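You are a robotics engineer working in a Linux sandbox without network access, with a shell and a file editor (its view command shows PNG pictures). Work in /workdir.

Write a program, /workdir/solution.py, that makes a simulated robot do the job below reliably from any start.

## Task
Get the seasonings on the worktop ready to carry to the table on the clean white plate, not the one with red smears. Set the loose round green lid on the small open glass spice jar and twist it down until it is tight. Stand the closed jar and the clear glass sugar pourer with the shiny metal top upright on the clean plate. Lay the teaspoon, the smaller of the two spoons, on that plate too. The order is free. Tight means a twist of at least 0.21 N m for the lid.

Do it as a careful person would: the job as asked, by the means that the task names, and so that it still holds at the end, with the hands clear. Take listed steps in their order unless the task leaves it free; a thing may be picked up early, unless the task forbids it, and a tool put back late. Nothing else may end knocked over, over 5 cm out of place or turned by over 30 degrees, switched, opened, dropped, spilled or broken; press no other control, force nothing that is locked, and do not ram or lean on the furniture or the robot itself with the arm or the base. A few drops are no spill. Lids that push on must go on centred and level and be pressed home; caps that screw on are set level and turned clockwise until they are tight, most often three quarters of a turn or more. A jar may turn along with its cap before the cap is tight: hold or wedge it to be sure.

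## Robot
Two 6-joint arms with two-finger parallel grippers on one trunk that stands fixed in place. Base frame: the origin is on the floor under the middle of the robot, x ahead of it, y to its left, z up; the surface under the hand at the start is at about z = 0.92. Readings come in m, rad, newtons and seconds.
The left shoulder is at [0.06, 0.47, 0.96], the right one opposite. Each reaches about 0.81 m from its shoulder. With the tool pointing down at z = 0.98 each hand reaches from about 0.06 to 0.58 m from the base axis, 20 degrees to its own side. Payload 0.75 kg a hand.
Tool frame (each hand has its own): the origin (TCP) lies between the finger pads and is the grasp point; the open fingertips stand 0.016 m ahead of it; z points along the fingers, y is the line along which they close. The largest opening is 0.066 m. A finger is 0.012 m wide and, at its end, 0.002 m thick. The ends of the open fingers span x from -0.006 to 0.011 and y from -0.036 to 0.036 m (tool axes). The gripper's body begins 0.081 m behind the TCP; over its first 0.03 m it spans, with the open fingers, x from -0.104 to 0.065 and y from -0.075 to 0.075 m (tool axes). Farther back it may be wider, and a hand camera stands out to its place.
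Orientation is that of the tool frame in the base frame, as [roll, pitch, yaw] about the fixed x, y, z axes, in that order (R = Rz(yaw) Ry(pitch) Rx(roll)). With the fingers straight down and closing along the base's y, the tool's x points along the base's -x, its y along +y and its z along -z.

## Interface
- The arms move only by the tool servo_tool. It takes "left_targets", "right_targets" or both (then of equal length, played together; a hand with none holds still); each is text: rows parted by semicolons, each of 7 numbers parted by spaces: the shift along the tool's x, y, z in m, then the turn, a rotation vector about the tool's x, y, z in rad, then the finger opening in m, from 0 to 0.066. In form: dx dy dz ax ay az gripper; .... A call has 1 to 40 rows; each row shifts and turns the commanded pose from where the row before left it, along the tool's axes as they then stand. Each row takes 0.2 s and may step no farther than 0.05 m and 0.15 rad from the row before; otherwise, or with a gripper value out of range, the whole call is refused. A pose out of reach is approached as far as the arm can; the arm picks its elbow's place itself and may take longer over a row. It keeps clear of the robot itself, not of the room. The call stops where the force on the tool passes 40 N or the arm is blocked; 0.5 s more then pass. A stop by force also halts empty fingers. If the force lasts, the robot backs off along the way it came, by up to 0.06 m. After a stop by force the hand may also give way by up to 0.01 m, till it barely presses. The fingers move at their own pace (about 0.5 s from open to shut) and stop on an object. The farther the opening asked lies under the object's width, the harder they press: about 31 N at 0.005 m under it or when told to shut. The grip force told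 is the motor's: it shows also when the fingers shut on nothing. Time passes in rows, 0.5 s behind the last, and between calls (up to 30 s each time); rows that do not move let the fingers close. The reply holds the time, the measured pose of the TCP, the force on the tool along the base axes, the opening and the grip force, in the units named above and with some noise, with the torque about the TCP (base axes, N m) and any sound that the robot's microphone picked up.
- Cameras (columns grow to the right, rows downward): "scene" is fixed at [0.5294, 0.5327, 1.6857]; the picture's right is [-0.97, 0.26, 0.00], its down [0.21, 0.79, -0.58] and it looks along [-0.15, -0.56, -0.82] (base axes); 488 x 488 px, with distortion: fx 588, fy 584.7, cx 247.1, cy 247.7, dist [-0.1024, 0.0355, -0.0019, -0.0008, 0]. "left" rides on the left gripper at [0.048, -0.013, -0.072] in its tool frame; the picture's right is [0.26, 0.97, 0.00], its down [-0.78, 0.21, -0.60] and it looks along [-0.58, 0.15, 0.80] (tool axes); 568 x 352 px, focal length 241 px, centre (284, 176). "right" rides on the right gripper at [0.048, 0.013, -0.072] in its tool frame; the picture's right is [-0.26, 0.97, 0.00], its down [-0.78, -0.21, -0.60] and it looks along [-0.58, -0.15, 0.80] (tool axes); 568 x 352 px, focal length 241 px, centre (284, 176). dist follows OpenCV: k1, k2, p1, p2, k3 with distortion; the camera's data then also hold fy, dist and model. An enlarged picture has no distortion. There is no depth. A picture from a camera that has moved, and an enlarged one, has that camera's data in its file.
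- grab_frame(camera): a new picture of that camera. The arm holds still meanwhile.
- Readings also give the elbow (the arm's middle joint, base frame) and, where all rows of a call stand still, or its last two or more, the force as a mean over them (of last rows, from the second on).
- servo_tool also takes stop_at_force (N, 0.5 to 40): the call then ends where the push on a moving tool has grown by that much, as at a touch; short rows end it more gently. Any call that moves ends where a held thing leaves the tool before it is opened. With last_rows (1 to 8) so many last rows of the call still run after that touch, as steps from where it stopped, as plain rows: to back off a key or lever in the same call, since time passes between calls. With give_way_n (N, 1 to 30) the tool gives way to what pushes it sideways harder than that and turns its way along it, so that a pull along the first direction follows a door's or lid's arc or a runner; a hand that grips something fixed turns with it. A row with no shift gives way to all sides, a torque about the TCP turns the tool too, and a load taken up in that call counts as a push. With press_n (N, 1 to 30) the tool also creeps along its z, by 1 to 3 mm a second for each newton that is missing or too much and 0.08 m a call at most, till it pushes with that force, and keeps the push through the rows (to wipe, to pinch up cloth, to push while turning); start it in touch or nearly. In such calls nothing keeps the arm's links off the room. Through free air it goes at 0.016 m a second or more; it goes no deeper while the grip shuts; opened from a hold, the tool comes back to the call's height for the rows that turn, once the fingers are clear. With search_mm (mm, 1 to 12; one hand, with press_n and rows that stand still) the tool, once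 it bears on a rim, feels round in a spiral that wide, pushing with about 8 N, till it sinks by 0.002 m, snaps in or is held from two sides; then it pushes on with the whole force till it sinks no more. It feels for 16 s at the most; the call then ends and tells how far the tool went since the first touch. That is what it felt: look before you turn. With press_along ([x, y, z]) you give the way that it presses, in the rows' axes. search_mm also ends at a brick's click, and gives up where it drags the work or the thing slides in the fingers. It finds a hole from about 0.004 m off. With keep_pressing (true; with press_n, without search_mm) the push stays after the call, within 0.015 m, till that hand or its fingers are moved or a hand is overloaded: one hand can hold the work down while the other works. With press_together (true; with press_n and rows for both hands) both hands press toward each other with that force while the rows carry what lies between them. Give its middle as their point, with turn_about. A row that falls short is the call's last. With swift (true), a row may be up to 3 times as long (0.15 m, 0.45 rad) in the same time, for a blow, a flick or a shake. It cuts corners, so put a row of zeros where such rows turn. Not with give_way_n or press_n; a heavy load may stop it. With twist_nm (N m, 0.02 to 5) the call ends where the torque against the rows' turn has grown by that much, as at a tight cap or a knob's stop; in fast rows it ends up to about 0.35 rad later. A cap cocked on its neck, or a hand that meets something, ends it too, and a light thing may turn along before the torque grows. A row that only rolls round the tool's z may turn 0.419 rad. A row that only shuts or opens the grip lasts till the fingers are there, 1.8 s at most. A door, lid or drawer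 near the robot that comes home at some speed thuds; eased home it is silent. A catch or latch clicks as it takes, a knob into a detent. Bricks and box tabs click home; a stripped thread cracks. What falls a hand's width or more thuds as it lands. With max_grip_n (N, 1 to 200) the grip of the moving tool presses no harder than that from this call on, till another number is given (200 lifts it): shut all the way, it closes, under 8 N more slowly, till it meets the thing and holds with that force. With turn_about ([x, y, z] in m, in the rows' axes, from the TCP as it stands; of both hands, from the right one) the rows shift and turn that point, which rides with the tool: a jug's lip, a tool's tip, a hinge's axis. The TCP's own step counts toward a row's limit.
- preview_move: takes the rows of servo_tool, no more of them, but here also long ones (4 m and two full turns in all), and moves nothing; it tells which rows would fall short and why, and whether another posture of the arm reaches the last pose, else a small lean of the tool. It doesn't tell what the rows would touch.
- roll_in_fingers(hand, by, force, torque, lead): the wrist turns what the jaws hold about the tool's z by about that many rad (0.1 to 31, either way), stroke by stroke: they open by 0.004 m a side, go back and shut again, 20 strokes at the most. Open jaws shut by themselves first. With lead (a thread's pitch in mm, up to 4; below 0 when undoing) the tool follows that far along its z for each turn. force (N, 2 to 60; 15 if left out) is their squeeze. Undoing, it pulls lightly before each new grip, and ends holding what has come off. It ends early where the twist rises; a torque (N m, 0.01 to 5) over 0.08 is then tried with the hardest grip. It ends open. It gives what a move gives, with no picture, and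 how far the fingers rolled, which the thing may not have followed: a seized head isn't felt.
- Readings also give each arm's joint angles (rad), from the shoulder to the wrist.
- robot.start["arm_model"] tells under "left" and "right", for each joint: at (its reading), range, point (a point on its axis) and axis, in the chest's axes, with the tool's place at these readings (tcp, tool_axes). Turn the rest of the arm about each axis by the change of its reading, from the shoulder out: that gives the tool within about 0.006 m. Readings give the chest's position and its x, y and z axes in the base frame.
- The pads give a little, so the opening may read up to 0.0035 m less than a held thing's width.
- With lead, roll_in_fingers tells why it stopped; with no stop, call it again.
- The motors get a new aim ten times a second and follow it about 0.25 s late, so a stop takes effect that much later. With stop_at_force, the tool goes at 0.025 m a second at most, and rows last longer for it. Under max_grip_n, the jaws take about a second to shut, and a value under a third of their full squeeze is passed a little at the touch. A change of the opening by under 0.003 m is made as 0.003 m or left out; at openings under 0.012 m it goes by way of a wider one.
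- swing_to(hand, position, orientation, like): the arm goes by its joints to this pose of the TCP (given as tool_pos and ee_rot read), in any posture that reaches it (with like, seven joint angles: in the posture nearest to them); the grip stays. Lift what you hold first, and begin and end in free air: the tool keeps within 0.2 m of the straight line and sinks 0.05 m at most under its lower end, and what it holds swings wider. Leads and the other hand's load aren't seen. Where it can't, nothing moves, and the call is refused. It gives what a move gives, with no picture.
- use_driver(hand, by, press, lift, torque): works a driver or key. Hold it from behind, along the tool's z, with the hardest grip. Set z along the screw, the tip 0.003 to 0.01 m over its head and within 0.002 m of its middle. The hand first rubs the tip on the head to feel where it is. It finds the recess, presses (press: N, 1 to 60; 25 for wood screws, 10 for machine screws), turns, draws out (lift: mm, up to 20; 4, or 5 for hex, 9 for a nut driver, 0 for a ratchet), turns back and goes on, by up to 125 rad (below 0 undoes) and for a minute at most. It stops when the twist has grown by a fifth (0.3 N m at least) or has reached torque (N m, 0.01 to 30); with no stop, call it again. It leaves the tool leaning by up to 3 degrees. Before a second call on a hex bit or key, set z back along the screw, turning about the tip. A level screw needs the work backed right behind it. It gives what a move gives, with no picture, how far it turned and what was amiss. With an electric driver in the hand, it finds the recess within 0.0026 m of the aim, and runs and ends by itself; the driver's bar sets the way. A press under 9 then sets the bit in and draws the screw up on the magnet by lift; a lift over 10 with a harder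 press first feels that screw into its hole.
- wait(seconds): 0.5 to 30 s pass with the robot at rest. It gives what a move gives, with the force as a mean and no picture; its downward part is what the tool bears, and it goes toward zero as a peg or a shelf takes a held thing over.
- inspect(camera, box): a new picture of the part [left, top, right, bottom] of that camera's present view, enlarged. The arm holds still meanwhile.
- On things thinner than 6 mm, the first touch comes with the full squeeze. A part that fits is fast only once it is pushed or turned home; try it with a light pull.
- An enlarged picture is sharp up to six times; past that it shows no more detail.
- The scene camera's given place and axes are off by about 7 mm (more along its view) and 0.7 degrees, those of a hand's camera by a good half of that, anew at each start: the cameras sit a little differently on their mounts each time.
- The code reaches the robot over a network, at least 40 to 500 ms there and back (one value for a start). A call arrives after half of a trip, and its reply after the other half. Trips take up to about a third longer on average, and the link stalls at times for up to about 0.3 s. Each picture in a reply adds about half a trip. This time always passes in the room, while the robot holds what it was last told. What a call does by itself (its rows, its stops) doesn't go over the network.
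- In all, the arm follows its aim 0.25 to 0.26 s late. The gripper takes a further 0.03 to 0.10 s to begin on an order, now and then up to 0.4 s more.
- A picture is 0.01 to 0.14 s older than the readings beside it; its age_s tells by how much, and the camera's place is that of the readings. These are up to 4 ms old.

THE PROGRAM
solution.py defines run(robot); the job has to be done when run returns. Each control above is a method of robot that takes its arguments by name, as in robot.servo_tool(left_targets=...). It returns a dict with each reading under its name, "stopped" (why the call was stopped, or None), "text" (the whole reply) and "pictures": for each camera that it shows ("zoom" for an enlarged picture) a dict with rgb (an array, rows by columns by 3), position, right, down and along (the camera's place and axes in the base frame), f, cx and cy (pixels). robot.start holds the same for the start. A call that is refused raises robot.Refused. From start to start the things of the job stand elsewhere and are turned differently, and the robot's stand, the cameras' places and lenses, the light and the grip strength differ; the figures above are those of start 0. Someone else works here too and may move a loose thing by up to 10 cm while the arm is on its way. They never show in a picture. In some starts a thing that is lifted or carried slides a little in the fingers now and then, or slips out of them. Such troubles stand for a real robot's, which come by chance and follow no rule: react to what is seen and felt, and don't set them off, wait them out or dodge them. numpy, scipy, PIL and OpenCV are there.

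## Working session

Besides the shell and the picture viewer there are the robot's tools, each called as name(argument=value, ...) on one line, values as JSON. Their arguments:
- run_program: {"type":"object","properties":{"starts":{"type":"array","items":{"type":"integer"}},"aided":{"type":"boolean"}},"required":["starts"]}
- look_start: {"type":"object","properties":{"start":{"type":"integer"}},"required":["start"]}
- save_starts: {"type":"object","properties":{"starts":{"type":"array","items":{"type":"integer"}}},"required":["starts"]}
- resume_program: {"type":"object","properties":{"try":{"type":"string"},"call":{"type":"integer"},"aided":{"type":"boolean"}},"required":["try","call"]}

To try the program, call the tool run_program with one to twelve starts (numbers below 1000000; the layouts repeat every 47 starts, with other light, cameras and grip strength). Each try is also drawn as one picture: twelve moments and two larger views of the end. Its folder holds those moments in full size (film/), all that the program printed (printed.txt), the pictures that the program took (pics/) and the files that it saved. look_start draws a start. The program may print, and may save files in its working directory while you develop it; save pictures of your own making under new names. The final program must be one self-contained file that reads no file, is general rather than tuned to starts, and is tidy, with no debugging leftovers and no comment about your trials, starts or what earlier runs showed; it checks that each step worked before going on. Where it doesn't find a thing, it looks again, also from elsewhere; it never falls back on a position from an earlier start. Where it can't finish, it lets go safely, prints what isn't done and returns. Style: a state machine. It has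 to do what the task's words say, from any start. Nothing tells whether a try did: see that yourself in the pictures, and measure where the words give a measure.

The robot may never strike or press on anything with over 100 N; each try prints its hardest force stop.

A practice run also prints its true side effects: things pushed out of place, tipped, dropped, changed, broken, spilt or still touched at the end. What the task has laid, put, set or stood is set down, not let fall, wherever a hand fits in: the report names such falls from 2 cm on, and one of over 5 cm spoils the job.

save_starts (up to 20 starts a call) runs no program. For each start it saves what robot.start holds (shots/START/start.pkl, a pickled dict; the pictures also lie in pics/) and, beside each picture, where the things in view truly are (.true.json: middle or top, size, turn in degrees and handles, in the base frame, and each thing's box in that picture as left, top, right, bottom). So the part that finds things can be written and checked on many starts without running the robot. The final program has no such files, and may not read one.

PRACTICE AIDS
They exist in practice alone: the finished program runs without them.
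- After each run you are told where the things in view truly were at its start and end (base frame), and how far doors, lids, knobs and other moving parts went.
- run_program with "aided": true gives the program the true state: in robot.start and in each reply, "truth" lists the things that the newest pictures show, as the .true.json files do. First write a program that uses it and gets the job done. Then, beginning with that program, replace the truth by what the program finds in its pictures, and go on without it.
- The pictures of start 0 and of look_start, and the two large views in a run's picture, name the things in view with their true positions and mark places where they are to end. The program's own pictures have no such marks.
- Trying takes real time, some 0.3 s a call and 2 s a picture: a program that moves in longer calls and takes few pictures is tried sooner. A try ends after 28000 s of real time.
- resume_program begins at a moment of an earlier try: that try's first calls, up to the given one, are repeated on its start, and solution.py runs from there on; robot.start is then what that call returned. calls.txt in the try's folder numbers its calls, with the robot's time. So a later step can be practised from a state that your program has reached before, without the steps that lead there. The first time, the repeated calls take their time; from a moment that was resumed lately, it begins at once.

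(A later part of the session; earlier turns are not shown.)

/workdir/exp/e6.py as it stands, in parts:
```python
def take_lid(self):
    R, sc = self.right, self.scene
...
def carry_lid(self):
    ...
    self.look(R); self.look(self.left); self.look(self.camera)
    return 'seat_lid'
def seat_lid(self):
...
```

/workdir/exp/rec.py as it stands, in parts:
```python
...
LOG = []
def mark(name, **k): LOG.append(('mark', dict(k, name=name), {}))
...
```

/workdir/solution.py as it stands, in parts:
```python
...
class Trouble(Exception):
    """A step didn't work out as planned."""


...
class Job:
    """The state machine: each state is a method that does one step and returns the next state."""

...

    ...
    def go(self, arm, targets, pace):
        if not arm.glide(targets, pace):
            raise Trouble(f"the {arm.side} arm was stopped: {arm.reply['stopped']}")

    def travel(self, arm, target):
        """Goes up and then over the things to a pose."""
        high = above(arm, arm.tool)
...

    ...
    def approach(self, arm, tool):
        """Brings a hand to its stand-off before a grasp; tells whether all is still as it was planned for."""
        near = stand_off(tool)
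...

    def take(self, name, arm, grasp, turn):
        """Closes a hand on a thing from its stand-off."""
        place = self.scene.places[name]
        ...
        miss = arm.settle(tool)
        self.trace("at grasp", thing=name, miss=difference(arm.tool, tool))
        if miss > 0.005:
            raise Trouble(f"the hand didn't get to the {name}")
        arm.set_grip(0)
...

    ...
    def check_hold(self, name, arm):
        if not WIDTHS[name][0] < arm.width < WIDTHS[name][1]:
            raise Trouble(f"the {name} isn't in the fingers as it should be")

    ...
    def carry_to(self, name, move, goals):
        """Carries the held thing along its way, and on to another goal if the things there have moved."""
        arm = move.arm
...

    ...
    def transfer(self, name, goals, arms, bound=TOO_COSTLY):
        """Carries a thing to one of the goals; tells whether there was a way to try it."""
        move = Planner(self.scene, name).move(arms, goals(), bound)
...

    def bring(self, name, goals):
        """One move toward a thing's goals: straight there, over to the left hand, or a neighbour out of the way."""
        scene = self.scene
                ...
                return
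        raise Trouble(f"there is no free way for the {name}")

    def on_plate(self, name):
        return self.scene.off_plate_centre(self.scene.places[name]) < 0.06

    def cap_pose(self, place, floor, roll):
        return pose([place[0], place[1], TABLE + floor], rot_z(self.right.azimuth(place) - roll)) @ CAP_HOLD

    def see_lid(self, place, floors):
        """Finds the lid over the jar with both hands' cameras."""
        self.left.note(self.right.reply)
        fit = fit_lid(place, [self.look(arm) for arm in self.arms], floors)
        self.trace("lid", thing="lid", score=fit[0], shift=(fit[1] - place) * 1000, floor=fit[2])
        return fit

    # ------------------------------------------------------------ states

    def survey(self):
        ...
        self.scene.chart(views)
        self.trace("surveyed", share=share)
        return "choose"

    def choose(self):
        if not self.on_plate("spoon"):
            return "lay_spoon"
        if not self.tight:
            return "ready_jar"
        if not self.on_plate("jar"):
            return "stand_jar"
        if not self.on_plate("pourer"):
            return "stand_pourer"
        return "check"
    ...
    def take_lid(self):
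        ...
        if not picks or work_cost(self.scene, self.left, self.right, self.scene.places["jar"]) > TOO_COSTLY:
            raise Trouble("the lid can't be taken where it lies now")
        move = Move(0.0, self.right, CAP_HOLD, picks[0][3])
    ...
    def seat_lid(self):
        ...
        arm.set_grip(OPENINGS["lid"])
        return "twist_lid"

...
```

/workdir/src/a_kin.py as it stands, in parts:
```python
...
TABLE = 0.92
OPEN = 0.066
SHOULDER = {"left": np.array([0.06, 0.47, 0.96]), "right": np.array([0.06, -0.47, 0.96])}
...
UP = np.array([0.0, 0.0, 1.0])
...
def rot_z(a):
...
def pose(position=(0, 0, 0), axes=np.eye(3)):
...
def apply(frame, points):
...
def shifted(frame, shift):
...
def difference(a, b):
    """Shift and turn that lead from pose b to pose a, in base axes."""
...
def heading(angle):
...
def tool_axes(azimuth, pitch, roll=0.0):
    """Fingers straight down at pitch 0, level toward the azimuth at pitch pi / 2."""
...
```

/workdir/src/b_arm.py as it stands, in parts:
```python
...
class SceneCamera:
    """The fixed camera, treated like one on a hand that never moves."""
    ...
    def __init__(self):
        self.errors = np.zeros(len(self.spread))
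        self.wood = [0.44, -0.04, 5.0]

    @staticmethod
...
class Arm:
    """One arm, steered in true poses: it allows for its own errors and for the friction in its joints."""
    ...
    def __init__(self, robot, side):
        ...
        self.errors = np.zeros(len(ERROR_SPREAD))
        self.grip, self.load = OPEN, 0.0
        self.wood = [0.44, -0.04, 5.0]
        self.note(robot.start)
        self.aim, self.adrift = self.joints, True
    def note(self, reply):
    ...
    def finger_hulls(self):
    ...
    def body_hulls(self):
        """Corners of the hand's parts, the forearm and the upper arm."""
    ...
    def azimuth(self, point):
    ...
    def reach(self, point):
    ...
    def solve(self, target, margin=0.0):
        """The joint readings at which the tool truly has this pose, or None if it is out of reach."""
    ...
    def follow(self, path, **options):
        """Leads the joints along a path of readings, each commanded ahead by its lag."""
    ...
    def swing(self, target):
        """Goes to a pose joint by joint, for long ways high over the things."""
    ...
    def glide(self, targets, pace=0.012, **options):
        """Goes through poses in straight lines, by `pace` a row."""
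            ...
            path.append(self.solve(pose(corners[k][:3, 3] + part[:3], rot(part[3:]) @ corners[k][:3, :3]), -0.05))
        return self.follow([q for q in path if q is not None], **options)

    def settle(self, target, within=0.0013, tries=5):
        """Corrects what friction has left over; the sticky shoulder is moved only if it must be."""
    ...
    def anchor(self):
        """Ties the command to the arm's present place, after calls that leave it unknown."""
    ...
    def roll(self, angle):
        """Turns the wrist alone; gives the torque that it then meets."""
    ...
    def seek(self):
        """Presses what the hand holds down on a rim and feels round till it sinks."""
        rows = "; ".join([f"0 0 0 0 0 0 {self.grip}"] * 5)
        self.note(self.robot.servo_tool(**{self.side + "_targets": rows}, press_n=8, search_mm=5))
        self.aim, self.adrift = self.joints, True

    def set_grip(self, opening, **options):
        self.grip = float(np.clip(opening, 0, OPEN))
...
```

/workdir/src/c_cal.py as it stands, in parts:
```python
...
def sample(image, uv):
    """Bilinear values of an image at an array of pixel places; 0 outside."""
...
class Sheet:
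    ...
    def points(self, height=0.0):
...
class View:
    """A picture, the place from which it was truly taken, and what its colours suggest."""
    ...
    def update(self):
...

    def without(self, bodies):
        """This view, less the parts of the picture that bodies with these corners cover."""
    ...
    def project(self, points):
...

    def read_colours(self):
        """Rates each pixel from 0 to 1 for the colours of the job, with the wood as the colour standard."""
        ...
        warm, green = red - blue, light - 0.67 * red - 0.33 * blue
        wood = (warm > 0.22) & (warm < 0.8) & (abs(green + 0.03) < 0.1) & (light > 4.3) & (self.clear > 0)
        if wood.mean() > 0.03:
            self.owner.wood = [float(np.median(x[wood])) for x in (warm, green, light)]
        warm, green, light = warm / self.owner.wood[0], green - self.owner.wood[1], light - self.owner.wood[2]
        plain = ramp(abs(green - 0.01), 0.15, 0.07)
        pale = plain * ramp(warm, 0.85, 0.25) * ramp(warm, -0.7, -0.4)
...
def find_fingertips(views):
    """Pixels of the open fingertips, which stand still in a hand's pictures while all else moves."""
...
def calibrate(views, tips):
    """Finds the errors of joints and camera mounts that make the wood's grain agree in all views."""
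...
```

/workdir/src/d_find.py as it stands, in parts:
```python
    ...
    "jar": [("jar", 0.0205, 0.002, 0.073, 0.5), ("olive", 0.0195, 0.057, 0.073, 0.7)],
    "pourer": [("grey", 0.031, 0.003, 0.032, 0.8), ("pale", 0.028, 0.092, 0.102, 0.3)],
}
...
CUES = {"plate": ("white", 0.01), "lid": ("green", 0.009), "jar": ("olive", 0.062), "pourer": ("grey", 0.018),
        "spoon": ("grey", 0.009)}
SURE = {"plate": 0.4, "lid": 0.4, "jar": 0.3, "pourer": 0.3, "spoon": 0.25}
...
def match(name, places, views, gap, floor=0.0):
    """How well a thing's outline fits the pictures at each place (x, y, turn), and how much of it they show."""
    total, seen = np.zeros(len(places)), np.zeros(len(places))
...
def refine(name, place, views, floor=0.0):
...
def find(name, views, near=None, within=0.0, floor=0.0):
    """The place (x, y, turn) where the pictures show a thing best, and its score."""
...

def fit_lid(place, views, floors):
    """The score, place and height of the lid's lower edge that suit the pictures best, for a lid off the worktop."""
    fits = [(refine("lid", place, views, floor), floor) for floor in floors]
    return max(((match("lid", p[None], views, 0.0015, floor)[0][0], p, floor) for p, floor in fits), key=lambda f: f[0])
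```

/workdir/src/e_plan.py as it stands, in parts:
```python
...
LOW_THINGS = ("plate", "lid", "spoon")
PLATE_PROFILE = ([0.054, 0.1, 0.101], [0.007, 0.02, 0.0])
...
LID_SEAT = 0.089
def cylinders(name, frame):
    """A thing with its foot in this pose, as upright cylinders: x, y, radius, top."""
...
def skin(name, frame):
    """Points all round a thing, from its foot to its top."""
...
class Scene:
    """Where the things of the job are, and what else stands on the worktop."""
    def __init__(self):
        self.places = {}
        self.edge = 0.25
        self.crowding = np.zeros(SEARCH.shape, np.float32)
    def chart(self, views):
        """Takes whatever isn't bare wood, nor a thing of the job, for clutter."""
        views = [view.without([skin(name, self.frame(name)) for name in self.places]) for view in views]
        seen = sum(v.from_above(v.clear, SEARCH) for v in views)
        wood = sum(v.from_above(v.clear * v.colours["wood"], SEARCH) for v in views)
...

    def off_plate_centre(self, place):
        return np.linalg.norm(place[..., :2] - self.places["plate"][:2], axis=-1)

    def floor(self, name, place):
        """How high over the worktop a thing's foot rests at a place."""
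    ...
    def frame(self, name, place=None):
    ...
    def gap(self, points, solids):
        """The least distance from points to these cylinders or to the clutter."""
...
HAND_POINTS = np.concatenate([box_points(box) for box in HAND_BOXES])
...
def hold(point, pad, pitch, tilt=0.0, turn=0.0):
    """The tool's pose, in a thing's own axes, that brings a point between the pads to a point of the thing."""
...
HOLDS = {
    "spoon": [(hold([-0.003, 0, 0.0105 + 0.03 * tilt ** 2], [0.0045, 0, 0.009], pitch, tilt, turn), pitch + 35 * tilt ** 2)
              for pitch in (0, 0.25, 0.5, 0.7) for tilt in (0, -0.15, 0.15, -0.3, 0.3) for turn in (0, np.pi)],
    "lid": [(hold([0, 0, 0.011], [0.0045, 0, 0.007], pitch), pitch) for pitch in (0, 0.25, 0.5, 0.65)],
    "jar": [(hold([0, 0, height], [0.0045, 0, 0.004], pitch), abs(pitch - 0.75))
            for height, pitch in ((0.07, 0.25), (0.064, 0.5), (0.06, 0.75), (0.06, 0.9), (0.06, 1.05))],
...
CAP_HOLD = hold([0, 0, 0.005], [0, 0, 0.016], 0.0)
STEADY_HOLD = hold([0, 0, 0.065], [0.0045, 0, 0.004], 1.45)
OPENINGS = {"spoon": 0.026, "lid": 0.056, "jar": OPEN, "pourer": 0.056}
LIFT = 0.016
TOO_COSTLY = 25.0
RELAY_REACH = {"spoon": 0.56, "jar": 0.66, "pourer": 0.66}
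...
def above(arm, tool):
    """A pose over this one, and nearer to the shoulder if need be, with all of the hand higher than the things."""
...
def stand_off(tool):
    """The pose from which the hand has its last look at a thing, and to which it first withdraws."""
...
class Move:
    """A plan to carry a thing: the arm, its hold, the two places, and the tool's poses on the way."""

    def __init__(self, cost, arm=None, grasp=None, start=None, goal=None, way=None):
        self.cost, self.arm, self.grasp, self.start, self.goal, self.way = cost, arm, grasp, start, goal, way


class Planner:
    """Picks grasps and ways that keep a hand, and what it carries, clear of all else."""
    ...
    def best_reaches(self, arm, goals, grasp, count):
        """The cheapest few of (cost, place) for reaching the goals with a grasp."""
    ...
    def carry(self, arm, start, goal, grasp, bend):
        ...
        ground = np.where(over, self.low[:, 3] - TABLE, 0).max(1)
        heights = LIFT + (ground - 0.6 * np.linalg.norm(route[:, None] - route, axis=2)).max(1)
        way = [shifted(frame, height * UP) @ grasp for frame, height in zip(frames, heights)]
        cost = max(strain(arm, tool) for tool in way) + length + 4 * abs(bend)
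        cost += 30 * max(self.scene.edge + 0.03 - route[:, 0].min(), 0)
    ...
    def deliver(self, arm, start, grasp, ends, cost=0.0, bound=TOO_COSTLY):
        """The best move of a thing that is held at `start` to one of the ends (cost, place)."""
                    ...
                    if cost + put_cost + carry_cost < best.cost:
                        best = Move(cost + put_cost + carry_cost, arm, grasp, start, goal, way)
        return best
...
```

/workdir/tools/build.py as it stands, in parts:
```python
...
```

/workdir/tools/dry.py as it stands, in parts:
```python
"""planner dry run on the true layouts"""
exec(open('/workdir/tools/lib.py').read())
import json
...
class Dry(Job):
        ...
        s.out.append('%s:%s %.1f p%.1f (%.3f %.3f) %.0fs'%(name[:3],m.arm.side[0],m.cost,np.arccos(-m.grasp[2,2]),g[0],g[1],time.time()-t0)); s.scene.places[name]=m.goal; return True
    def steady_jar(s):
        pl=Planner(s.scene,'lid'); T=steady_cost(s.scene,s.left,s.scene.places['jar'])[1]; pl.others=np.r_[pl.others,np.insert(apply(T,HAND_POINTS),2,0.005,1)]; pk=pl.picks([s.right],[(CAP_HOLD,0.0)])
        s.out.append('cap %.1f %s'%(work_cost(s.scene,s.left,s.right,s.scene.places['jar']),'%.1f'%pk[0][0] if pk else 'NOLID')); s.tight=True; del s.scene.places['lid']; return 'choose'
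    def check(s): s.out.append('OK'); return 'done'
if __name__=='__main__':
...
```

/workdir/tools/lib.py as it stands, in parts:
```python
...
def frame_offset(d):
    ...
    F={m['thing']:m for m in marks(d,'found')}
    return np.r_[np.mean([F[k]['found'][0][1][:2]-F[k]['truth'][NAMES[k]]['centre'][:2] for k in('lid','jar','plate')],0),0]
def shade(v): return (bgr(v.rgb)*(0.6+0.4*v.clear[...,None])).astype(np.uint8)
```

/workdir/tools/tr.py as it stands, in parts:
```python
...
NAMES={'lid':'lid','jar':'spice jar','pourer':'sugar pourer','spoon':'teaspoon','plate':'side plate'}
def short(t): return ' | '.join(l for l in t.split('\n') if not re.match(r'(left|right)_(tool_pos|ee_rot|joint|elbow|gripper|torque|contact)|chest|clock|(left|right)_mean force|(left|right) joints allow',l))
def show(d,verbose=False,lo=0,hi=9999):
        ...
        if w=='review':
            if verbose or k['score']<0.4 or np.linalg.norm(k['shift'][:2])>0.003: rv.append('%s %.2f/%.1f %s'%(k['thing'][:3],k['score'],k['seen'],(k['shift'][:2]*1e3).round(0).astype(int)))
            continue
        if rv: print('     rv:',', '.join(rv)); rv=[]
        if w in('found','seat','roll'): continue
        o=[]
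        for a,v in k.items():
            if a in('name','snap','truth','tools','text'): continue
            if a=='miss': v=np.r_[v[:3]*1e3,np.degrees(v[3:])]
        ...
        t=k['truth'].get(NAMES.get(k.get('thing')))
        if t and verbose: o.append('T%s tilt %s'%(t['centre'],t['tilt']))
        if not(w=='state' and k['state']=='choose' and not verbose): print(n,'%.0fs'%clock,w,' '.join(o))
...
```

```bash
cd /workdir
python3 - <<'E'
import re
p='/workdir/src/c_cal.py'; s=open(p).read()
old=s[s.index("        wood = (warm > 0.22)"):s.index("        warm, green, light = warm / self.owner.wood[0]")]
new='''        wood = (warm > 0.22) & (warm < 0.8) & (abs(green + 0.03) < 0.1) & (light > 4.3) & (self.clear > 0)
        wood &= self.on_worktop()
        if wood.mean() > 0.08:
            self.owner.wood = [float(np.median(x[wood])) for x in (warm, green, light)]
'''
s=s.replace(old,new)
s=s.replace('''    def read_colours(self):''','''    def on_worktop(self):
        """The pixels that look at the middle of the worktop."""
        rows, columns = np.indices(self.clear.shape)
        rays = np.dstack([columns, rows, np.ones_like(rows)]) @ (self.axes @ np.linalg.inv(self.lens)).T
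        hits = self.eye[:2] + rays[..., :2] * (TABLE - self.eye[2]) / np.minimum(rays[..., 2:], -0.001)
        return (abs(hits - [0.5, 0]) < [0.22, 0.5]).all(2)

    def read_colours(self):''')
s=s.replace('''    def without(self, bodies):''','''    def box_round(self, points):
        """The part of the picture in which this view's camera now sees some points."""
        view = copy.copy(self)
        view.joints = self.owner.joints
        view.update()
        pixels, size = view.project(points), np.array(self.clear.shape[::-1])
        low = np.clip(pixels.min(0), 0, size - 80)
        return [int(v) for v in (*low, *np.clip(pixels.max(0), low + 80, size))]

    def without(self, bodies):''')
open(p,'w').write(s)

p='/workdir/src/b_arm.py'; s=open(p).read()
s=s.replace('''        self.errors = np.zeros(len(self.spread))
        self.wood = [0.44, -0.04, 5.0]
''','''        self.errors = np.zeros(len(self.spread))
        self.wood, self.plain_view = [0.44, -0.04, 5.0], None
''').replace('''        self.grip, self.load = OPEN, 0.0
        self.wood = [0.44, -0.04, 5.0]
''','''        self.grip, self.load = OPEN, 0.0
        self.wood, self.plain_view = [0.44, -0.04, 5.0], None
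''')
s=s.replace('''        return self.follow([q for q in path if q is not None], **options)''','''        return self.follow([q for q in path if q is not None] or [self.joints], **options)''')
s=s.replace('''        """Presses what the hand holds down on a rim and feels round till it sinks."""''','''        """Presses what the hand holds down on a rim and feels round till it sinks; gives how far it sank."""''')
s=s.replace('''press_n=8, search_mm=5))
        self.aim, self.adrift = self.joints, True
''','''press_n=8, search_mm=5))
        self.aim, self.adrift = self.joints, True
        return -self.reply.get(f"the {self.side} tool went since the first touch", [0, 0, 0])[2]
''')
open(p,'w').write(s)

p='/workdir/src/d_find.py'; s=open(p).read()
s=s.replace('''    "pourer": [("grey"''','''    "closed jar": [("green", 0.0193, 0.087, 0.105, 0.7), ("olive", 0.0195, 0.057, 0.073, 0.5)],
    "pourer": [("grey"''')
s=s.replace('''        "spoon": ("grey", 0.009)}''','''        "closed jar": ("green", 0.096), "spoon": ("grey", 0.009)}''')
s=s[:s.index("def fit_lid")]+'''def fit_lid(place, views, floors):
    """The score, place and height of the lid's lower edge that suit the pictures best, for a lid near a place."""
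    places = place + 0.001 * np.array(list(itertools.product(range(-6, 7), range(-6, 7), [0])))
    unlikely = (np.linalg.norm(places - place, axis=1) / 0.015) ** 2
    scores = np.array([match("lid", places, views, 0.002, floor)[0] - unlikely for floor in floors])
    i, j = np.unravel_index(scores.argmax(), scores.shape)
    return scores[i, j], places[j], floors[i]

'''
open(p,'w').write(s)

p='/workdir/src/e_plan.py'; s=open(p).read()
s=s.replace("STEADY_HOLD = hold([0, 0, 0.065], [0.0045, 0, 0.004], 1.45)","STEADY_HOLD = hold([0, 0, 0.068], [0.0045, 0, 0.006], 1.5)")
s=s.replace('''        self.places = {}
        self.edge = 0.25''','''        self.places, self.capped = {}, False
        self.edge = 0.25''')
s=s.replace('''    def off_plate_centre(self, place):''','''    def looks(self, name):
        return "closed jar" if name == "jar" and self.capped else name

    def off_plate_centre(self, place):''')
open(p,'w').write(s)
E
cat > src/f_job.py <<'E'
# ---------------------------------------------------------------- seeing and handling

# Poses of the hands for looking: azimuth toward the middle, reach, height, pitch, roll.
SURVEY = [(0.45, 0.32, 1.19, 0.0, -0.6), (0.57, 0.45, 1.13, 0.0, -1.6), (0.9, 0.43, 1.19, 0.15, -0.6),
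          (1.05, 0.5, 1.13, 0.17, 0.0), (0.85, 0.52, 1.19, 0.5, 0.4), (0.75, 0.58, 1.13, 0.5, -0.2),
          (0.75, 0.46, 1.12, 0.0, 0.6), (0.5, 0.42, 1.19, 0.15, 1.2), (0.7, 0.36, 1.12, 0.6, 0.0)]
PARKED = (0.7, 0.19, 1.27, 0.7, 0.0)
THINGS = ("plate", "jar", "pourer", "lid", "spoon")
WEIGHTS = {"spoon": 0.02, "lid": 0.01, "jar": 0.1, "pourer": 0.25}
WIDTHS = {"spoon": (0.001, 0.012), "lid": (0.031, 0.043), "jar": (0.036, 0.047), "pourer": (0.015, 0.036)}


class Trouble(Exception):
    """A step didn't work out as planned."""


def station(arm, azimuth, reach, height, pitch, roll):
    side = 1 if arm.side == "left" else -1
    position = SHOULDER[arm.side] * [1, 1, 0] + reach * heading(-side * azimuth) + height * UP
    return pose(position, tool_axes(-side * azimuth, pitch, side * roll))


class Worker:
    """The two arms and the cameras, with what they know of the scene: finds things and moves them."""

    def __init__(self, robot):
        self.robot = robot
        self.arms = self.left, self.right = Arm(robot, "left"), Arm(robot, "right")
        self.camera, self.scene = SceneCamera(), Scene()
        self.held = None
        self.doubts = {}
        self.false_alarms = collections.Counter()

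    def trace(self, *a, **k):
        pass

    def look(self, owner, around=None, radius=0.0, arms=None):
        """A view without what the arms cover; enlarged to a radius round a place, if one is given."""
        if around is None:
            picture = self.robot.grab_frame(camera=owner.side)["pictures"][owner.side]
        else:
            ring = [[*around[:2], TABLE] + radius * heading(a) + rise * UP for a in range(7) for rise in (0, 0.1)]
            picture = self.robot.inspect(camera=owner.side, box=owner.plain_view.box_round(ring))["pictures"]["zoom"]
        view = View(owner, picture, [hull for arm in arms or self.arms
                                     for hull in arm.finger_hulls() + ([] if arm is owner else arm.body_hulls())])
        if around is None:
            owner.plain_view = view
        return view

    def watch(self, place, radius):
        """Enlarged views of a place from the scene camera and from the parked hands."""
        return [self.look(owner, place, radius) for owner in (self.camera, *filter(self.is_parked, self.arms))]

    def look_round(self):
        """Views of the worktop from all the hands' stations and from the scene camera."""
        views = []
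        for arm in self.arms:
            for spot in SURVEY:
                self.travel(arm, station(arm, *spot))
                views.append(self.look(arm))
            self.park(arm)
        self.look(self.camera)
        return views + self.watch([0.45, 0.0], 0.3)

    def unblocked(self, views, name, place):
        """The views without the parts where other things stand in front of this one."""
        middle = np.array([place[0], place[1], TABLE])
        frames = {other: self.scene.frame(other) for other in ("jar", "pourer") if other in self.scene.places}
        if self.held:
            frames[self.held.name] = self.held.arm.tool @ np.linalg.inv(self.held.grasp)
        frames.pop(name, None)
        return [view.without([skin(other, frame) for other, frame in frames.items() if name == "plate"
                              or np.linalg.norm(frame[:3, 3] - view.eye) < np.linalg.norm(middle - view.eye)])
                for view in views]

    def search(self, name, views, near, within):
        """The score and the place of the best match for a thing, on the worktop or on the plate."""
        scene, kind, best = self.scene, self.scene.looks(name), (0.0, near)
        floors = [0.0]
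        if name != "plate" and "plate" in scene.places and scene.off_plate_centre(near) < within + 0.08:
            floors.append(PLATE_PROFILE[1][0] + 0.002)
        for floor in floors:
            for _, place in find(kind, views, near, within, floor):
                clear = self.unblocked(views, name, place)
                place = refine(kind, place, clear, scene.floor(name, place))
                score = match(kind, place[None], clear, 0.004, scene.floor(name, place))[0][0]
                best = max(best, (score, place), key=lambda fit: fit[0])
        return best

    def review(self, arm, focus):
        """Checks the things on the worktop against new pictures; tells whether all are where they were."""
        scene, views, same = self.scene, self.watch(focus, 0.17) + [self.look(arm)], True
        for name, old in list(scene.places.items()):
            kind, floor = scene.looks(name), scene.floor(name, old)
            clear = self.unblocked(views, name, old)
            (score,), (seen,) = match(kind, old[None], clear, 0.004, floor)
            self.trace("review", thing=name, seen=seen, score=score, place=old)
            if floor > 0 or seen < 0.5:
                continue
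            margin = 0.15 * (1 + self.false_alarms[name])
            better, new = self.search(name, clear, old, 0.13)
            if better > max(SURE[name], score + margin) and np.linalg.norm((new - old)[:2]) > 0.007:
                self.trace("moved", thing=name, score=score, new=better, shift=(new - old) * 1000)
                scene.shift(name, new)
            elif score > 0.25 - margin:
                continue
            self.doubts[name], same = old, False
        return same

    def go(self, arm, targets, pace):
        if not arm.glide(targets, pace):
            raise Trouble(f"the {arm.side} arm was stopped: {arm.reply['stopped']}")

    def travel(self, arm, target):
        """Goes up and then over the things to a pose."""
        high = above(arm, arm.tool)
        if high is not None and high[2, 3] > arm.tool[2, 3] + 0.01:
            self.go(arm, [high], 0.025)
        arm.grip = OPEN
        if arm.adrift:
            arm.anchor()
        if not arm.swing(target):
            raise Trouble(f"the {arm.side} arm was stopped: {arm.reply['stopped']}")

    def is_parked(self, arm):
        return np.linalg.norm(difference(station(arm, *PARKED), arm.tool)[:3]) < 0.04

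    def park(self, *arms):
        for arm in arms:
            if not self.is_parked(arm):
                self.travel(arm, station(arm, *PARKED))

    def approach(self, arm, tool):
        """Brings a hand to its stand-off before a grasp; tells whether all is still as it was planned for."""
        near = stand_off(tool)
        self.travel(arm, above(arm, near))
        if not self.review(arm, tool[:3, 3]):
            return False
        self.go(arm, [near], 0.02)
        return self.review(arm, tool[:3, 3])

    def take(self, name, arm, grasp, place):
        """Closes a hand on a thing from its stand-off."""
        tool = self.scene.frame(name, place) @ grasp
        arm.grip = OPENINGS[name]
        self.go(arm, [tool @ pose([0, 0, -0.02]), tool], 0.008)
        miss = arm.settle(tool)
        self.trace("at grasp", thing=name, miss=difference(arm.tool, tool), place=place)
        if miss > 0.005:
            raise Trouble(f"the hand didn't get to the {name}")
        arm.set_grip(0)
        self.trace("shut", thing=name, width=arm.width, miss=difference(arm.tool, tool))
        self.check_hold(name, arm)

    def pick_up(self, move):
        self.take(move.name, move.arm, move.grasp, move.start)
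        self.held, move.arm.load = move, WEIGHTS[move.name]
        del self.scene.places[move.name]

    @staticmethod
    def holds(name, arm):
        return WIDTHS[name][0] < arm.width < WIDTHS[name][1]

    def check_hold(self, name, arm):
        if not self.holds(name, arm):
            raise Trouble(f"the {name} isn't in the fingers as it should be")

    def release(self, arm, opening):
        arm.load = 0.0
        arm.set_grip(opening)
        self.go(arm, [arm.tool @ pose([0, 0, -0.02]), stand_off(arm.tool)], 0.01)

    def carry_to(self, goals):
        """Carries the held thing along its way, and on to another goal if the things there have moved."""
        move = leg = self.held
        for _ in range(3):
            self.go(move.arm, leg.way, 0.012)
            self.trace("carried", thing=move.name, width=move.arm.width, miss=difference(move.arm.tool, leg.way[-1]))
            self.check_hold(move.name, move.arm)
            if self.review(move.arm, leg.goal):
                return leg.goal
            planner = Planner(self.scene, move.name)
            leg = planner.deliver(move.arm, leg.goal, move.grasp, planner.best_reaches(move.arm, goals(), move.grasp, 3))
            if leg.arm is None:
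                break
            move.way = move.way + leg.way
        raise Trouble(f"there is no way to set the {move.name} down")

    def set_down(self, place):
        name, arm = self.held.name, self.held.arm
        tool = self.scene.frame(name, place) @ self.held.grasp
        self.go(arm, [shifted(tool, 0.008 * UP)], 0.006)
        arm.settle(shifted(tool, 0.008 * UP), 0.002)
        arm.glide([shifted(tool, -0.003 * UP)], 0.003)
        self.trace("down", thing=name, width=arm.width, miss=difference(arm.tool, tool))
        self.scene.places[name], self.doubts[name], self.held = place, place, None
        self.release(arm, OPENINGS[name])
        self.trace("placed", thing=name, goal=place)

    def put_back(self):
        """Takes the held thing back the way it came."""
        move = self.held
        here = np.argmin([np.linalg.norm(tool[:3, 3] - move.arm.tool[:3, 3]) for tool in move.way])
        self.go(move.arm, move.way[here::-1], 0.012)
        self.set_down(move.start)

    def transfer(self, name, goals, arms, bound=TOO_COSTLY):
        """Carries a thing to one of the goals; tells whether there was a way to try it."""
        move = Planner(self.scene, name).move(arms, goals(), bound)
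        self.trace("plan", thing=name, cost=move.cost, arm=move.arm and move.arm.side, goal=move.goal, grasp=move.grasp)
        if move.arm is None:
            return False
        self.park(self.right if move.arm is self.left else self.left)
        if self.approach(move.arm, self.scene.frame(name, move.start) @ move.grasp):
            self.pick_up(move)
            self.set_down(self.carry_to(goals))
        return True

    def bring(self, name, goals):
        """One move toward a thing's goals: straight there, over to the left hand, or a neighbour out of the way."""
        scene = self.scene
        for bound in (5.0, TOO_COSTLY):
            if self.transfer(name, goals, self.arms, bound):
                return
            if name in RELAY_REACH and self.left.reach(scene.places[name]) > RELAY_REACH[name] + 0.02:
                if self.transfer(name, lambda: relay_spots(scene, self.left, name), [self.right], bound):
                    return
        near = [(np.linalg.norm((place - scene.places[name])[:2]), other) for other, place in scene.places.items()
                if other not in (name, "plate") and not scene.on_plate(other)]
        for distance, other in sorted(near):
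            if distance < 0.2 and self.transfer(other, lambda: spots_apart(scene, other, name), self.arms):
                return
        raise Trouble(f"there is no free way for the {name}")


# ---------------------------------------------------------------- the job

# The wrist's angles between which the right hand turns the lid, its fingers clear of the left hand.
STROKE = (0.85, 2.65)
# Torques (N m) beyond that of the free thread: the lid begins to bind, is tight, and is well past that.
BINDING, TIGHT, VERY_TIGHT = 0.11, 0.23, 0.36
# How often a state may be entered.
PATIENCE = collections.defaultdict(lambda: 8, survey=3, choose=80, look_again=40, ready_jar=16, twist_lid=14)


class Job(Worker):
    """The state machine: each state is a method that does one step and returns the next state."""

    def __init__(self, robot):
        super().__init__(robot)
        self.visits = collections.Counter()
        self.torques, self.tight = [0.08] * 3, False

    def cap_pose(self, place, floor, roll=STROKE[0]):
        return pose([place[0], place[1], TABLE + floor], rot_z(self.right.azimuth(place) - roll)) @ CAP_HOLD

    def see_lid(self, place, floors):
        """Finds the lid over the jar with both hands' cameras: its score, place and height."""
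        self.left.note(self.right.reply)
        fit = fit_lid(place, [self.look(self.left), self.look(self.right, arms=[self.right])], floors)
        self.trace("lid", thing="lid", score=fit[0], shift=(fit[1] - place) * 1000, floor=fit[2], place=fit[1])
        return fit

    def work_spots(self):
        return [(place, cost + work_cost(self.scene, self.left, self.right, place))
                for place, cost in free_spots(self.scene, "jar")]

    def undone(self):
        """The parts of the job that are still to do, in their order, by the state that does each."""
        parts = {"lay_spoon": ("the teaspoon on the plate", self.scene.on_plate("spoon")),
                 "ready_jar": ("the lid tight on the jar", self.scene.capped and self.tight),
                 "stand_jar": ("the jar on the plate", self.scene.on_plate("jar")),
                 "stand_pourer": ("the sugar pourer on the plate", self.scene.on_plate("pourer"))}
        return {state: words for state, (words, done) in parts.items() if not done}

    def survey(self):
        """Calibrates arms and cameras, finds the things and charts the clutter."""
        self.park(*self.arms)
        views = self.look_round()
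        tips = {arm: find_fingertips([v for v in views if v.owner is arm][:len(SURVEY)]) for arm in self.arms}
        share = calibrate(views, tips)
        self.scene.places = {}
        for name in THINGS:
            score, place = self.search(name, views, np.array([0.45, 0, 0]), 1.0)
            self.trace("found", thing=name, score=score, place=place)
            if score > SURE[name]:
                self.scene.places[name] = place
        self.scene.chart(views)
        self.trace("surveyed", share=share)
        return "choose" if share > 0.7 and len(self.scene.places) == len(THINGS) else "survey"

    def choose(self):
        if self.doubts:
            return "look_again"
        return next(iter(self.undone()), "check")

    def look_again(self):
        """Finds the things whose places are in doubt, from the parked hands or else from all stations."""
        scene, all_round = self.scene, None
        self.park(*self.arms)
        for name in [name for name in THINGS if name in self.doubts]:
            old, hint = self.doubts.pop(name), scene.places.pop(name)
            views = self.watch(hint, 0.15)
            score, place = self.search(name, views, hint, 0.13)
            self.trace("again", thing=name, score=score, shift=(place - hint) * 1000, place=place)
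            if scene.floor(name, hint) > 0:
                place = hint
            elif score < SURE[name]:
                all_round = all_round or self.look_round()
                score, place = self.search(name, all_round + views, hint, 1.0)
                if score < SURE[name]:
                    print(f"The {name} can't be found.")
                    return "finish"
            scene.places[name] = place
            if old is not hint:
                self.false_alarms[name] += np.linalg.norm((place - old)[:2]) < 0.005
        return "choose"

    def lay_spoon(self):
        self.bring("spoon", lambda: plate_goals(self.scene, "spoon"))
        return "choose"

    def ready_jar(self):
        """Brings jar and lid to places where both hands can work on them."""
        scene = self.scene
        here = work_cost(scene, self.left, self.right, scene.places["jar"])
        if here > min([cost for _, cost in self.work_spots()], default=0) + (3.0 if scene.capped else 1.0):
            self.bring("jar", self.work_spots)
        elif not scene.capped and (here > 6 or not Planner(scene, "lid").picks([self.right], [(CAP_HOLD, TOO_COSTLY - 6)])):
            self.bring("lid", lambda: lid_spots(scene, self.right))
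        else:
            return "steady_jar"
        return "choose"

    def steady_jar(self):
        """The left hand takes hold of the jar where it stands."""
        self.park(self.right)
        place = self.scene.places["jar"]
        if not self.approach(self.left, steady_cost(self.scene, self.left, place)[1]):
            return "choose"
        self.take("jar", self.left, STEADY_HOLD, np.r_[place[:2], self.left.azimuth(place)])
        self.scene.places["jar"] = place = (self.left.tool @ np.linalg.inv(STEADY_HOLD))[:3, 3] * [1, 1, 0]
        if not self.scene.capped:
            return "take_lid"
        self.travel(self.right, self.cap_pose(place, 0.15))
        self.right.grip = OPENINGS["lid"]
        self.go(self.right, [self.cap_pose(place, 0.115)], 0.008)
        return "twist_lid"

    def take_lid(self):
        planner, arm, jar = Planner(self.scene, "lid"), self.right, self.scene.places["jar"]
        planner.others = np.r_[planner.others, np.insert(apply(self.left.tool, HAND_POINTS), 2, 0.005, 1)]
        picks = planner.picks([arm], [(CAP_HOLD, 0.0)])
        if not picks or work_cost(self.scene, self.left, arm, jar) > TOO_COSTLY:
            raise Trouble("the lid can't be taken where it lies now")
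        tool = self.scene.frame("lid", picks[0][3]) @ CAP_HOLD
        if not self.approach(arm, tool):
            self.scene.places["jar"] = jar
            return "take_lid"
        over = self.cap_pose(jar, 0.118)
        high = shifted(tool, (over[2, 3] - tool[2, 3]) * UP)
        while arm.solve(high, 0.04) is None and arm.reach(high[:3, 3]) > 0.4:
            high = shifted(high, -0.01 * heading(arm.azimuth(high[:3, 3])))
        self.pick_up(Move(0.0, "lid", arm, CAP_HOLD, picks[0][3], jar, [shifted(tool, LIFT * UP), high, over]))
        self.doubts.pop("lid", None)
        self.go(arm, self.held.way, 0.014)
        return "seat_lid"

    def seat_lid(self):
        """Centres the lid over the jar and presses it down round the neck."""
        arm, jar = self.right, self.scene.places["jar"]
        self.go(arm, [self.cap_pose(jar, 0.11)], 0.006)
        self.check_hold("lid", arm)
        lid = arm.tool @ np.linalg.inv(CAP_HOLD)
        score, place, floor = self.see_lid(lid[:3, 3] * [1, 1, 0], lid[2, 3] - TABLE + np.arange(-0.006, 0.004, 0.001))
        aim = shifted(arm.tool, np.r_[(jar - place)[:2], 0.104 - floor])
        self.go(arm, [aim], 0.004)
        arm.settle(aim, 0.0009)
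        self.trace("over", thing="lid", miss=difference(arm.tool, aim))
        sank = arm.seek()
        self.trace("sought", thing="lid", miss=difference(arm.tool, aim), sank=sank)
        self.check_hold("lid", arm)
        score, place, floor = self.see_lid(jar, np.arange(0.086, 0.105, 0.001))
        if sank < 0.007 and aim[2, 3] - arm.tool[2, 3] < 0.011:
            self.go(arm, [shifted(arm.tool, 0.02 * UP)], 0.006)
            arm.anchor()
            return "seat_lid"
        arm.load, self.held, self.scene.capped = 0.0, None, True
        arm.set_grip(OPENINGS["lid"])
        self.go(arm, [shifted(arm.tool, 0.012 * UP)], 0.006)
        arm.anchor()
        return "twist_lid"

    def twist_lid(self):
        """One stroke of the wrist, clockwise, that ends early when the lid is tight."""
        arm = self.right
        self.go(arm, [self.cap_pose(self.scene.places["jar"], LID_SEAT + 0.001)], 0.006)
        score, place, floor = self.see_lid(self.scene.places["jar"], np.arange(0.085, 0.104, 0.001))
        arm.settle(self.cap_pose(place, LID_SEAT), 0.001)
        arm.set_grip(0)
        self.check_hold("lid", arm)
        arm.glide([shifted(arm.tool, -0.003 * UP)], 0.003)
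        twists = []
        while not self.tight and arm.aim[5] < STROKE[1]:
            binding = self.torques[-1] - np.median(self.torques) > BINDING
            self.torques.append(arm.roll(0.05 if binding or not twists else 0.2))
            twists.append(self.torques[-1] - np.median(self.torques))
            self.tight = min(twists[-2:]) > VERY_TIGHT or (len(twists) > 9 and np.median(twists[-9:]) > TIGHT)
        self.trace("stroke", thing="lid", torques=[int(100 * t) for t in self.torques[-len(twists):]])
        arm.set_grip(OPENINGS["lid"])
        if not self.tight:
            arm.roll(STROKE[0] - arm.aim[5])
            return "twist_lid"
        self.go(arm, [shifted(arm.tool, 0.025 * UP)], 0.01)
        self.park(arm)
        self.release(self.left, OPEN)
        self.doubts["jar"] = self.scene.places["jar"]
        return "choose"

    def stand_jar(self):
        self.bring("jar", lambda: plate_goals(self.scene, "jar"))
        return "choose"

    def stand_pourer(self):
        self.bring("pourer", lambda: plate_goals(self.scene, "pourer"))
        return "choose"

    def recover(self):
        """Puts down what is held, takes the hands away and doubts every place."""
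        move = self.held
        if move and self.holds(move.name, move.arm):
            self.put_back()
        elif move:
            self.scene.places[move.name], self.held = move.arm.tool[:3, 3] * [1, 1, 0], None
        for arm in (self.right, self.left):
            if arm.tool[2, 3] < TABLE + 0.17:
                self.release(arm, max(arm.grip, min(arm.width + 0.02, OPEN)))
            self.park(arm)
        self.doubts = dict(self.scene.places)
        return "choose"

    def check(self):
        self.park(*self.arms)
        self.watch(self.scene.places["plate"], 0.15)
        return "finish"

    def work(self, state="survey"):
        while state != "finish":
            self.trace("state", state=state)
            self.visits[state] += 1
            if self.visits[state] > PATIENCE[state]:
                break
            try:
                state = getattr(self, state)()
            except Trouble as trouble:
                print(f"In {state}: {trouble}.")
                state = "recover"
        for words in self.undone().values():
            print(f"Not done: {words}.")


def run(robot):
    Job(robot).work()
E
python3 - <<'E'
p='/workdir/src/e_plan.py'; s=open(p).read()
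s=s.replace('''    def floor(self, name, place):''','''    def on_plate(self, name):
        """Whether a thing rests well within the plate's rim."""
        if name not in self.places or "plate" not in self.places:
            return False
        parts = cylinders(name, self.frame(name))
        return (self.off_plate_centre(parts) + parts[:, 2]).max() < (0.102 if name == "spoon" else 0.075)

    def shift(self, name, place):
        """Notes a thing's new place; the plate takes along what is on it."""
        if name == "plate":
            for other in list(filter(self.on_plate, self.places)):
                self.places[other] = self.places[other] + place - self.places["plate"]
        self.places[name] = place

    def floor(self, name, place):''')
s=s.replace('''    """A plan to carry a thing: the arm, its hold, the two places, and the tool's poses on the way."""

    def __init__(self, cost, arm=None, grasp=None, start=None, goal=None, way=None):
        self.cost, self.arm, self.grasp, self.start, self.goal, self.way = cost, arm, grasp, start, goal, way
''','''    """A plan to carry a thing: the arm, its hold, the two places, and the tool's poses on the way."""

    def __init__(self, cost, name=None, arm=None, grasp=None, start=None, goal=None, way=None):
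        self.cost, self.name, self.arm, self.grasp = cost, name, arm, grasp
        self.start, self.goal, self.way = start, goal, way
''')
s=s.replace("Move(cost + put_cost + carry_cost, arm,","Move(cost + put_cost + carry_cost, self.name, arm,")
s=s.replace('''        heights = LIFT + (ground - 0.6 * np.linalg.norm(route[:, None] - route, axis=2)).max(1)
''','''        heights = LIFT + (ground - 0.6 * np.linalg.norm(route[:, None] - route, axis=2)).max(1)
        heights = np.maximum(heights, 0.03 * (self.name in LOW_THINGS))
''')
s=s.replace('"lid": 0.056, "jar"','"lid": 0.054, "jar"')
open(p,'w').write(s)
E
cat > exp/dev.py <<'E'
import base64
def _state(self):
    side = lambda a: a and a.side
    def own(a): 
        d = {n: v for n, v in a.__dict__.items() if n not in ('robot', 'reply', 'plain_view')}
        v = a.plain_view; d['pv'] = v and dict(lens=v.lens, mount=v.mount, slack=v.slack, shape=v.clear.shape); return d
    return pickle.dumps(dict(scene=copy.deepcopy(self.scene.__dict__), own={o.side: own(o) for o in (self.camera, *self.arms)},
        job={n: v for n, v in self.__dict__.items() if n not in ('robot', 'arms', 'left', 'right', 'camera', 'scene', 'held')},
        held=self.held and dict(self.held.__dict__, arm=self.held.arm.side)))
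def _trace(self, what, **k):
    if what == 'state': k['snap'] = _state(self)
    k['truth'] = copy.deepcopy(self.robot.truth); k['tools'] = [a.tool for a in self.arms]; k['places'] = dict(self.scene.places)
    mark(what, **k)
Worker.trace = _trace
_look = Worker.look
def _logged_look(self, owner, *more, **kw):
    v = _look(self, owner, *more, **kw); LOG[-1][2]['view'] = dict(eye=v.eye, axes=v.axes, clear=np.packbits(v.clear > 0), wood=list(owner.wood), joints=v.joints); return v
Worker.look = _logged_look
def restore(robot, snap):
    s = pickle.loads(base64.b64decode(snap)); j = Job(robot)
    j.scene.__dict__.update(s['scene']); j.__dict__.update(s['job'])
    for o in (j.camera, *j.arms):
        d = s['own'][o.side]; pv = d.pop('pv'); o.__dict__.update(d)
        if o is not j.camera: o.note(robot.start)
        if pv: v = o.plain_view = View.__new__(View); v.__dict__.update(pv, owner=o, clear=np.ones(pv['shape']))
    if s['held']:
        j.held = Move(0); j.held.__dict__.update(s['held']); j.held.arm = j.left if s['held']['arm'] == 'left' else j.right
    return j
E
python3 - <<'E'
p='/workdir/tools/tr.py'; s=open(p).read()
s=s.replace("|chest|clock|","|chest|clock|head pan|")
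s=s.replace('''if verbose or k['score']<0.4 or np.linalg.norm(k['shift'][:2])>0.003: rv.append('%s %.2f/%.1f %s'%(k['thing'][:3],k['score'],k['seen'],(k['shift'][:2]*1e3).round(0).astype(int)))''','''if k['seen']>.5 and (verbose or k['score']<0.35): rv.append('%s %.2f/%.1f'%(k['thing'][:3],k['score'],k['seen']))''')
s=s.replace("if w in('found','seat','roll'): continue","if w=='found':\n            t=k['truth'].get(NAMES[k['thing']]); e=(k['place'][:2]-t['centre'][:2])*1e3 if t else np.zeros(2); F.append(e); rv.append('%s %.2f %s'%(k['thing'][:3],k['score'],e.round(0))); off=np.median(F,0); continue")
s=s.replace("if rv: print('     rv:',', '.join(rv)); rv=[]\n        if w=='found'","if rv and w!='found': print('     rv:',', '.join(rv)); rv=[]\n        if w=='found'")
s=s.replace("rv=[]\n    for name","rv=[]; F=[]; off=np.zeros(2)\n    for name")
s=s.replace("'tools','text')","'tools','text','places','place')")
s=s.replace("        if t and verbose:","        if t and 'place' in k: o.append('err=%s'%((k['place'][:2]-t['centre'][:2])*1e3-off).round(1))\n        if t and w in('lid','placed','sought','again'): o.append('z%.0f tilt %s'%(t['centre'][2]*1e3-920,t['tilt']))\n        elif t and verbose:")
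open(p,'w').write(s)
p='/workdir/tools/lib.py'; s=open(p).read()
s=s.replace("F[k]['found'][0][1][:2]-","(F[k]['found'][0][1] if 'found' in F[k] else F[k]['place'])[:2]-")
open(p,'w').write(s)
E
cat > /tmp/v7.py <<'E'
exec(open('/workdir/tools/lib.py').read())
st=pickle.load(open('shots/0/start.pkl','rb')); rb=NS(start=st)
for side in SHOULDER:
    a=Arm(rb,side); v=View(a,st['pictures'][side],a.finger_hulls()); q=a.solve(station(a,*PARKED)); print(side,q,station(a,*PARKED)[:3,3]); v.joints=q; v.update(); print(v.eye)
    for x in(.3,.45,.65): print([(v.project([x,y,.95]).astype(int).tolist(),int(sample(v.clear,v.project([[x,y,.95]]))[0])) for y in(-.35,-.15,0,.15,.35)])
E
python3 /tmp/v7.py
```

```text
left [-0.7  -0.75  1.58 -0.    1.61  0.  ] [0.21 0.35 1.27]
[0.13 0.39 1.29]
[([79, 54], 1), ([122, 32], 1), ([167, 8], 1), ([233, -25], 0), ([384, -103], 0)]
[([138, 90], 1), ([182, 78], 1), ([225, 66], 1), ([283, 50], 1), ([397, 20], 1)]
[([191, 122], 0), ([233, 117], 1), ([271, 112], 1), ([319, 106], 1), ([404, 95], 1)]
right [ 0.7  -0.75  1.58  0.    1.61 -0.  ] [ 0.21 -0.35  1.27]
[ 0.13 -0.39  1.29]
[([184, -104], 0), ([335, -25], 0), ([401, 8], 1), ([447, 31], 1), ([490, 54], 1)]
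[([171, 19], 1), ([285, 50], 1), ([342, 66], 1), ([386, 78], 1), ([430, 90], 1)]
[([164, 94], 1), ([248, 105], 1), ([296, 111], 1), ([335, 116], 1), ([377, 122], 0)]
```

```bash
cd /workdir && cat > /tmp/v7.py <<'E'
exec(open('/workdir/tools/lib.py').read())
st=pickle.load(open('shots/0/start.pkl','rb')); rb=NS(start=st)
T=[start_truth(f'start{s}') for s in range(40)]
for side in SHOULDER:
    a=Arm(rb,side); v=View(a,st['pictures'][side],a.finger_hulls())
    for az,pitch,roll in itertools.product((.6,.75,.9),(.45,.55,.65),(0,-.25,.25)):
        q=a.solve(station(a,az,.19,1.27,pitch,roll)); v.joints=q; v.update()
        o=[np.mean([sample(v.clear,v.project([[*t[n][:2],z] for z in(.92,.92+h)])).mean() for t in T]) for n,h in(('plate',.02),('spoon',.01),('lid',.02),('jar',.07),('pourer',.04))]
        if np.mean(o)>.9: print(side,az,pitch,roll,np.round(o,2),q.round(1))
E
python3 /tmp/v7.py
```

```text
left 0.75 0.65 -0.25 [0.9  0.81 1.   0.88 1.  ] [-0.7 -0.7  1.5 -0.   1.7 -0.2]
left 0.9 0.45 0 [1.   0.67 0.84 1.   1.  ] [-0.9 -0.6  1.4 -0.   1.9  0. ]
left 0.9 0.45 0.25 [1.   1.   1.   1.   0.94] [-0.9 -0.6  1.4 -0.   1.9  0.3]
left 0.9 0.55 0 [1.   0.86 0.82 1.   1.  ] [-0.9 -0.6  1.5 -0.   1.8  0. ]
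left 0.9 0.55 0.25 [0.95 0.95 1.   1.   1.  ] [-0.9 -0.6  1.5 -0.   1.8  0.3]
left 0.9 0.65 0 [0.92 1.   0.82 1.   1.  ] [-0.9 -0.7  1.5 -0.   1.7  0. ]
left 0.9 0.65 -0.25 [1.   1.   0.95 0.94 1.  ] [-0.9 -0.7  1.5 -0.   1.7 -0.2]
left 0.9 0.65 0.25 [0.62 1.   1.   1.   1.  ] [-0.9 -0.7  1.5 -0.   1.7  0.3]
right 0.6 0.55 0 [0.94 0.92 1.   0.98 0.89] [ 0.6 -0.6  1.5 -0.   1.8  0. ]
right 0.6 0.65 0 [1.   0.56 1.   1.   1.  ] [ 0.6 -0.7  1.5 -0.   1.7  0. ]
right 0.75 0.45 -0.25 [0.75 1.   1.   0.99 0.91] [ 0.7 -0.6  1.4  0.   1.9  0.2]
right 0.75 0.55 -0.25 [1.   0.98 1.   1.   1.  ] [ 0.7 -0.6  1.5  0.   1.8  0.2]
right 0.75 0.65 0 [0.99 0.82 1.   1.   1.  ] [ 0.7 -0.7  1.5  0.   1.7 -0. ]
right 0.75 0.65 -0.25 [1.  0.6 1.  1.  1. ] [ 0.7 -0.7  1.5  0.   1.7  0.2]
right 0.9 0.45 0.25 [1.   1.   1.   1.   0.99] [ 0.9 -0.6  1.4  0.   1.9 -0.3]
right 0.9 0.55 -0.25 [0.68 1.   1.   1.   1.  ] [ 0.9 -0.6  1.5  0.   1.8  0.2]
right 0.9 0.55 0.25 [0.98 1.   0.88 1.   1.  ] [ 0.9 -0.6  1.5  0.   1.8 -0.3]
right 0.9 0.65 0 [0.8  0.95 0.94 1.   1.  ] [ 0.9 -0.7  1.5  0.   1.7 -0. ]
right 0.9 0.65 -0.25 [1.   0.96 1.   1.   1.  ] [ 0.9 -0.7  1.5  0.   1.7  0.2]
right 0.9 0.65 0.25 [0.93 0.94 0.81 1.   1.  ] [ 0.9 -0.7  1.5  0.   1.7 -0.3]
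```

```bash
cd /workdir && sed -i 's/^PARKED = .*/PARKED = (0.9, 0.19, 1.27, 0.45, 0.25)/' src/f_job.py && sed -i "s/s.tight=True; del/s.tight=s.scene.capped=True; del/; s/s.out.append('OK'); return 'done'/s.out.append('OK'); return 'finish'\n    def recover(s): return 'finish'/" tools/dry.py && python3 tools/build.py dev && cat > /tmp/v8.py <<'E'
exec(open('/workdir/tools/dry.py').read().split("if __name__")[0])
j=Dry(30); sc=j.scene; print({k:v.round(3).tolist() for k,v in sc.places.items()})
pl=Planner(sc,'jar'); P=pl.picks([j.right],HOLDS['jar']); print([(round(p[0],1),p[2],round(p[3][2],2)) for p in P[:8]])
print(sc.gap(skin('jar',sc.frame('jar')),pl.tall))
E
python3 /tmp/v8.py; timeout 200 python3 tools/dry.py 30 0 2
```

```text
1573 lines
{'plate': [0.338, 0.2, -1.92], 'lid': [0.43, -0.25, -1.571], 'jar': [0.525, -0.173, -1.658], 'pourer': [0.464, -0.015, 2.077], 'spoon': [0.335, -0.159, 2.182]}
[]
0.011928930878639221
In ready_jar: there is no free way for the jar.
Not done: the lid tight on the jar.
Not done: the jar on the plate.
Not done: the sugar pourer on the plate.
30 spo:l 2.1 p0.7 (-0.046 -0.009) 0s | jar:X(0s) | jar:X(0s) | jar:X(0s) | jar:X(0s) | lid:r 1.7 p0.3 (0.375 -0.350) 0s | jar:X(0s) | jar:X(0s) | jar:X(0s) | jar:X(0s) | pou:l 1.4 p0.8 (0.500 0.075) 0s | jar:X(0s) | jar:X(0s) | jar:X(0s) | jar:X(0s)
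0 spo:l 0.6 p0.0 (-0.046 -0.009) 0s | jar:r 0.9 p0.8 (0.400 -0.100) 0s | cap 0.3 0.8 | jar:l 2.2 p0.8 (0.000 0.039) 1s | pou:l 2.3 p1.0 (0.015 -0.027) 1s | OK
2 spo:l 1.6 p0.5 (-0.046 -0.009) 0s | jar:r 1.7 p0.8 (0.350 -0.075) 1s | cap 0.5 1.7 | jar:l 2.4 p0.8 (0.000 0.038) 1s | pou:l 1.9 p0.8 (0.015 -0.027) 1s | OK
```

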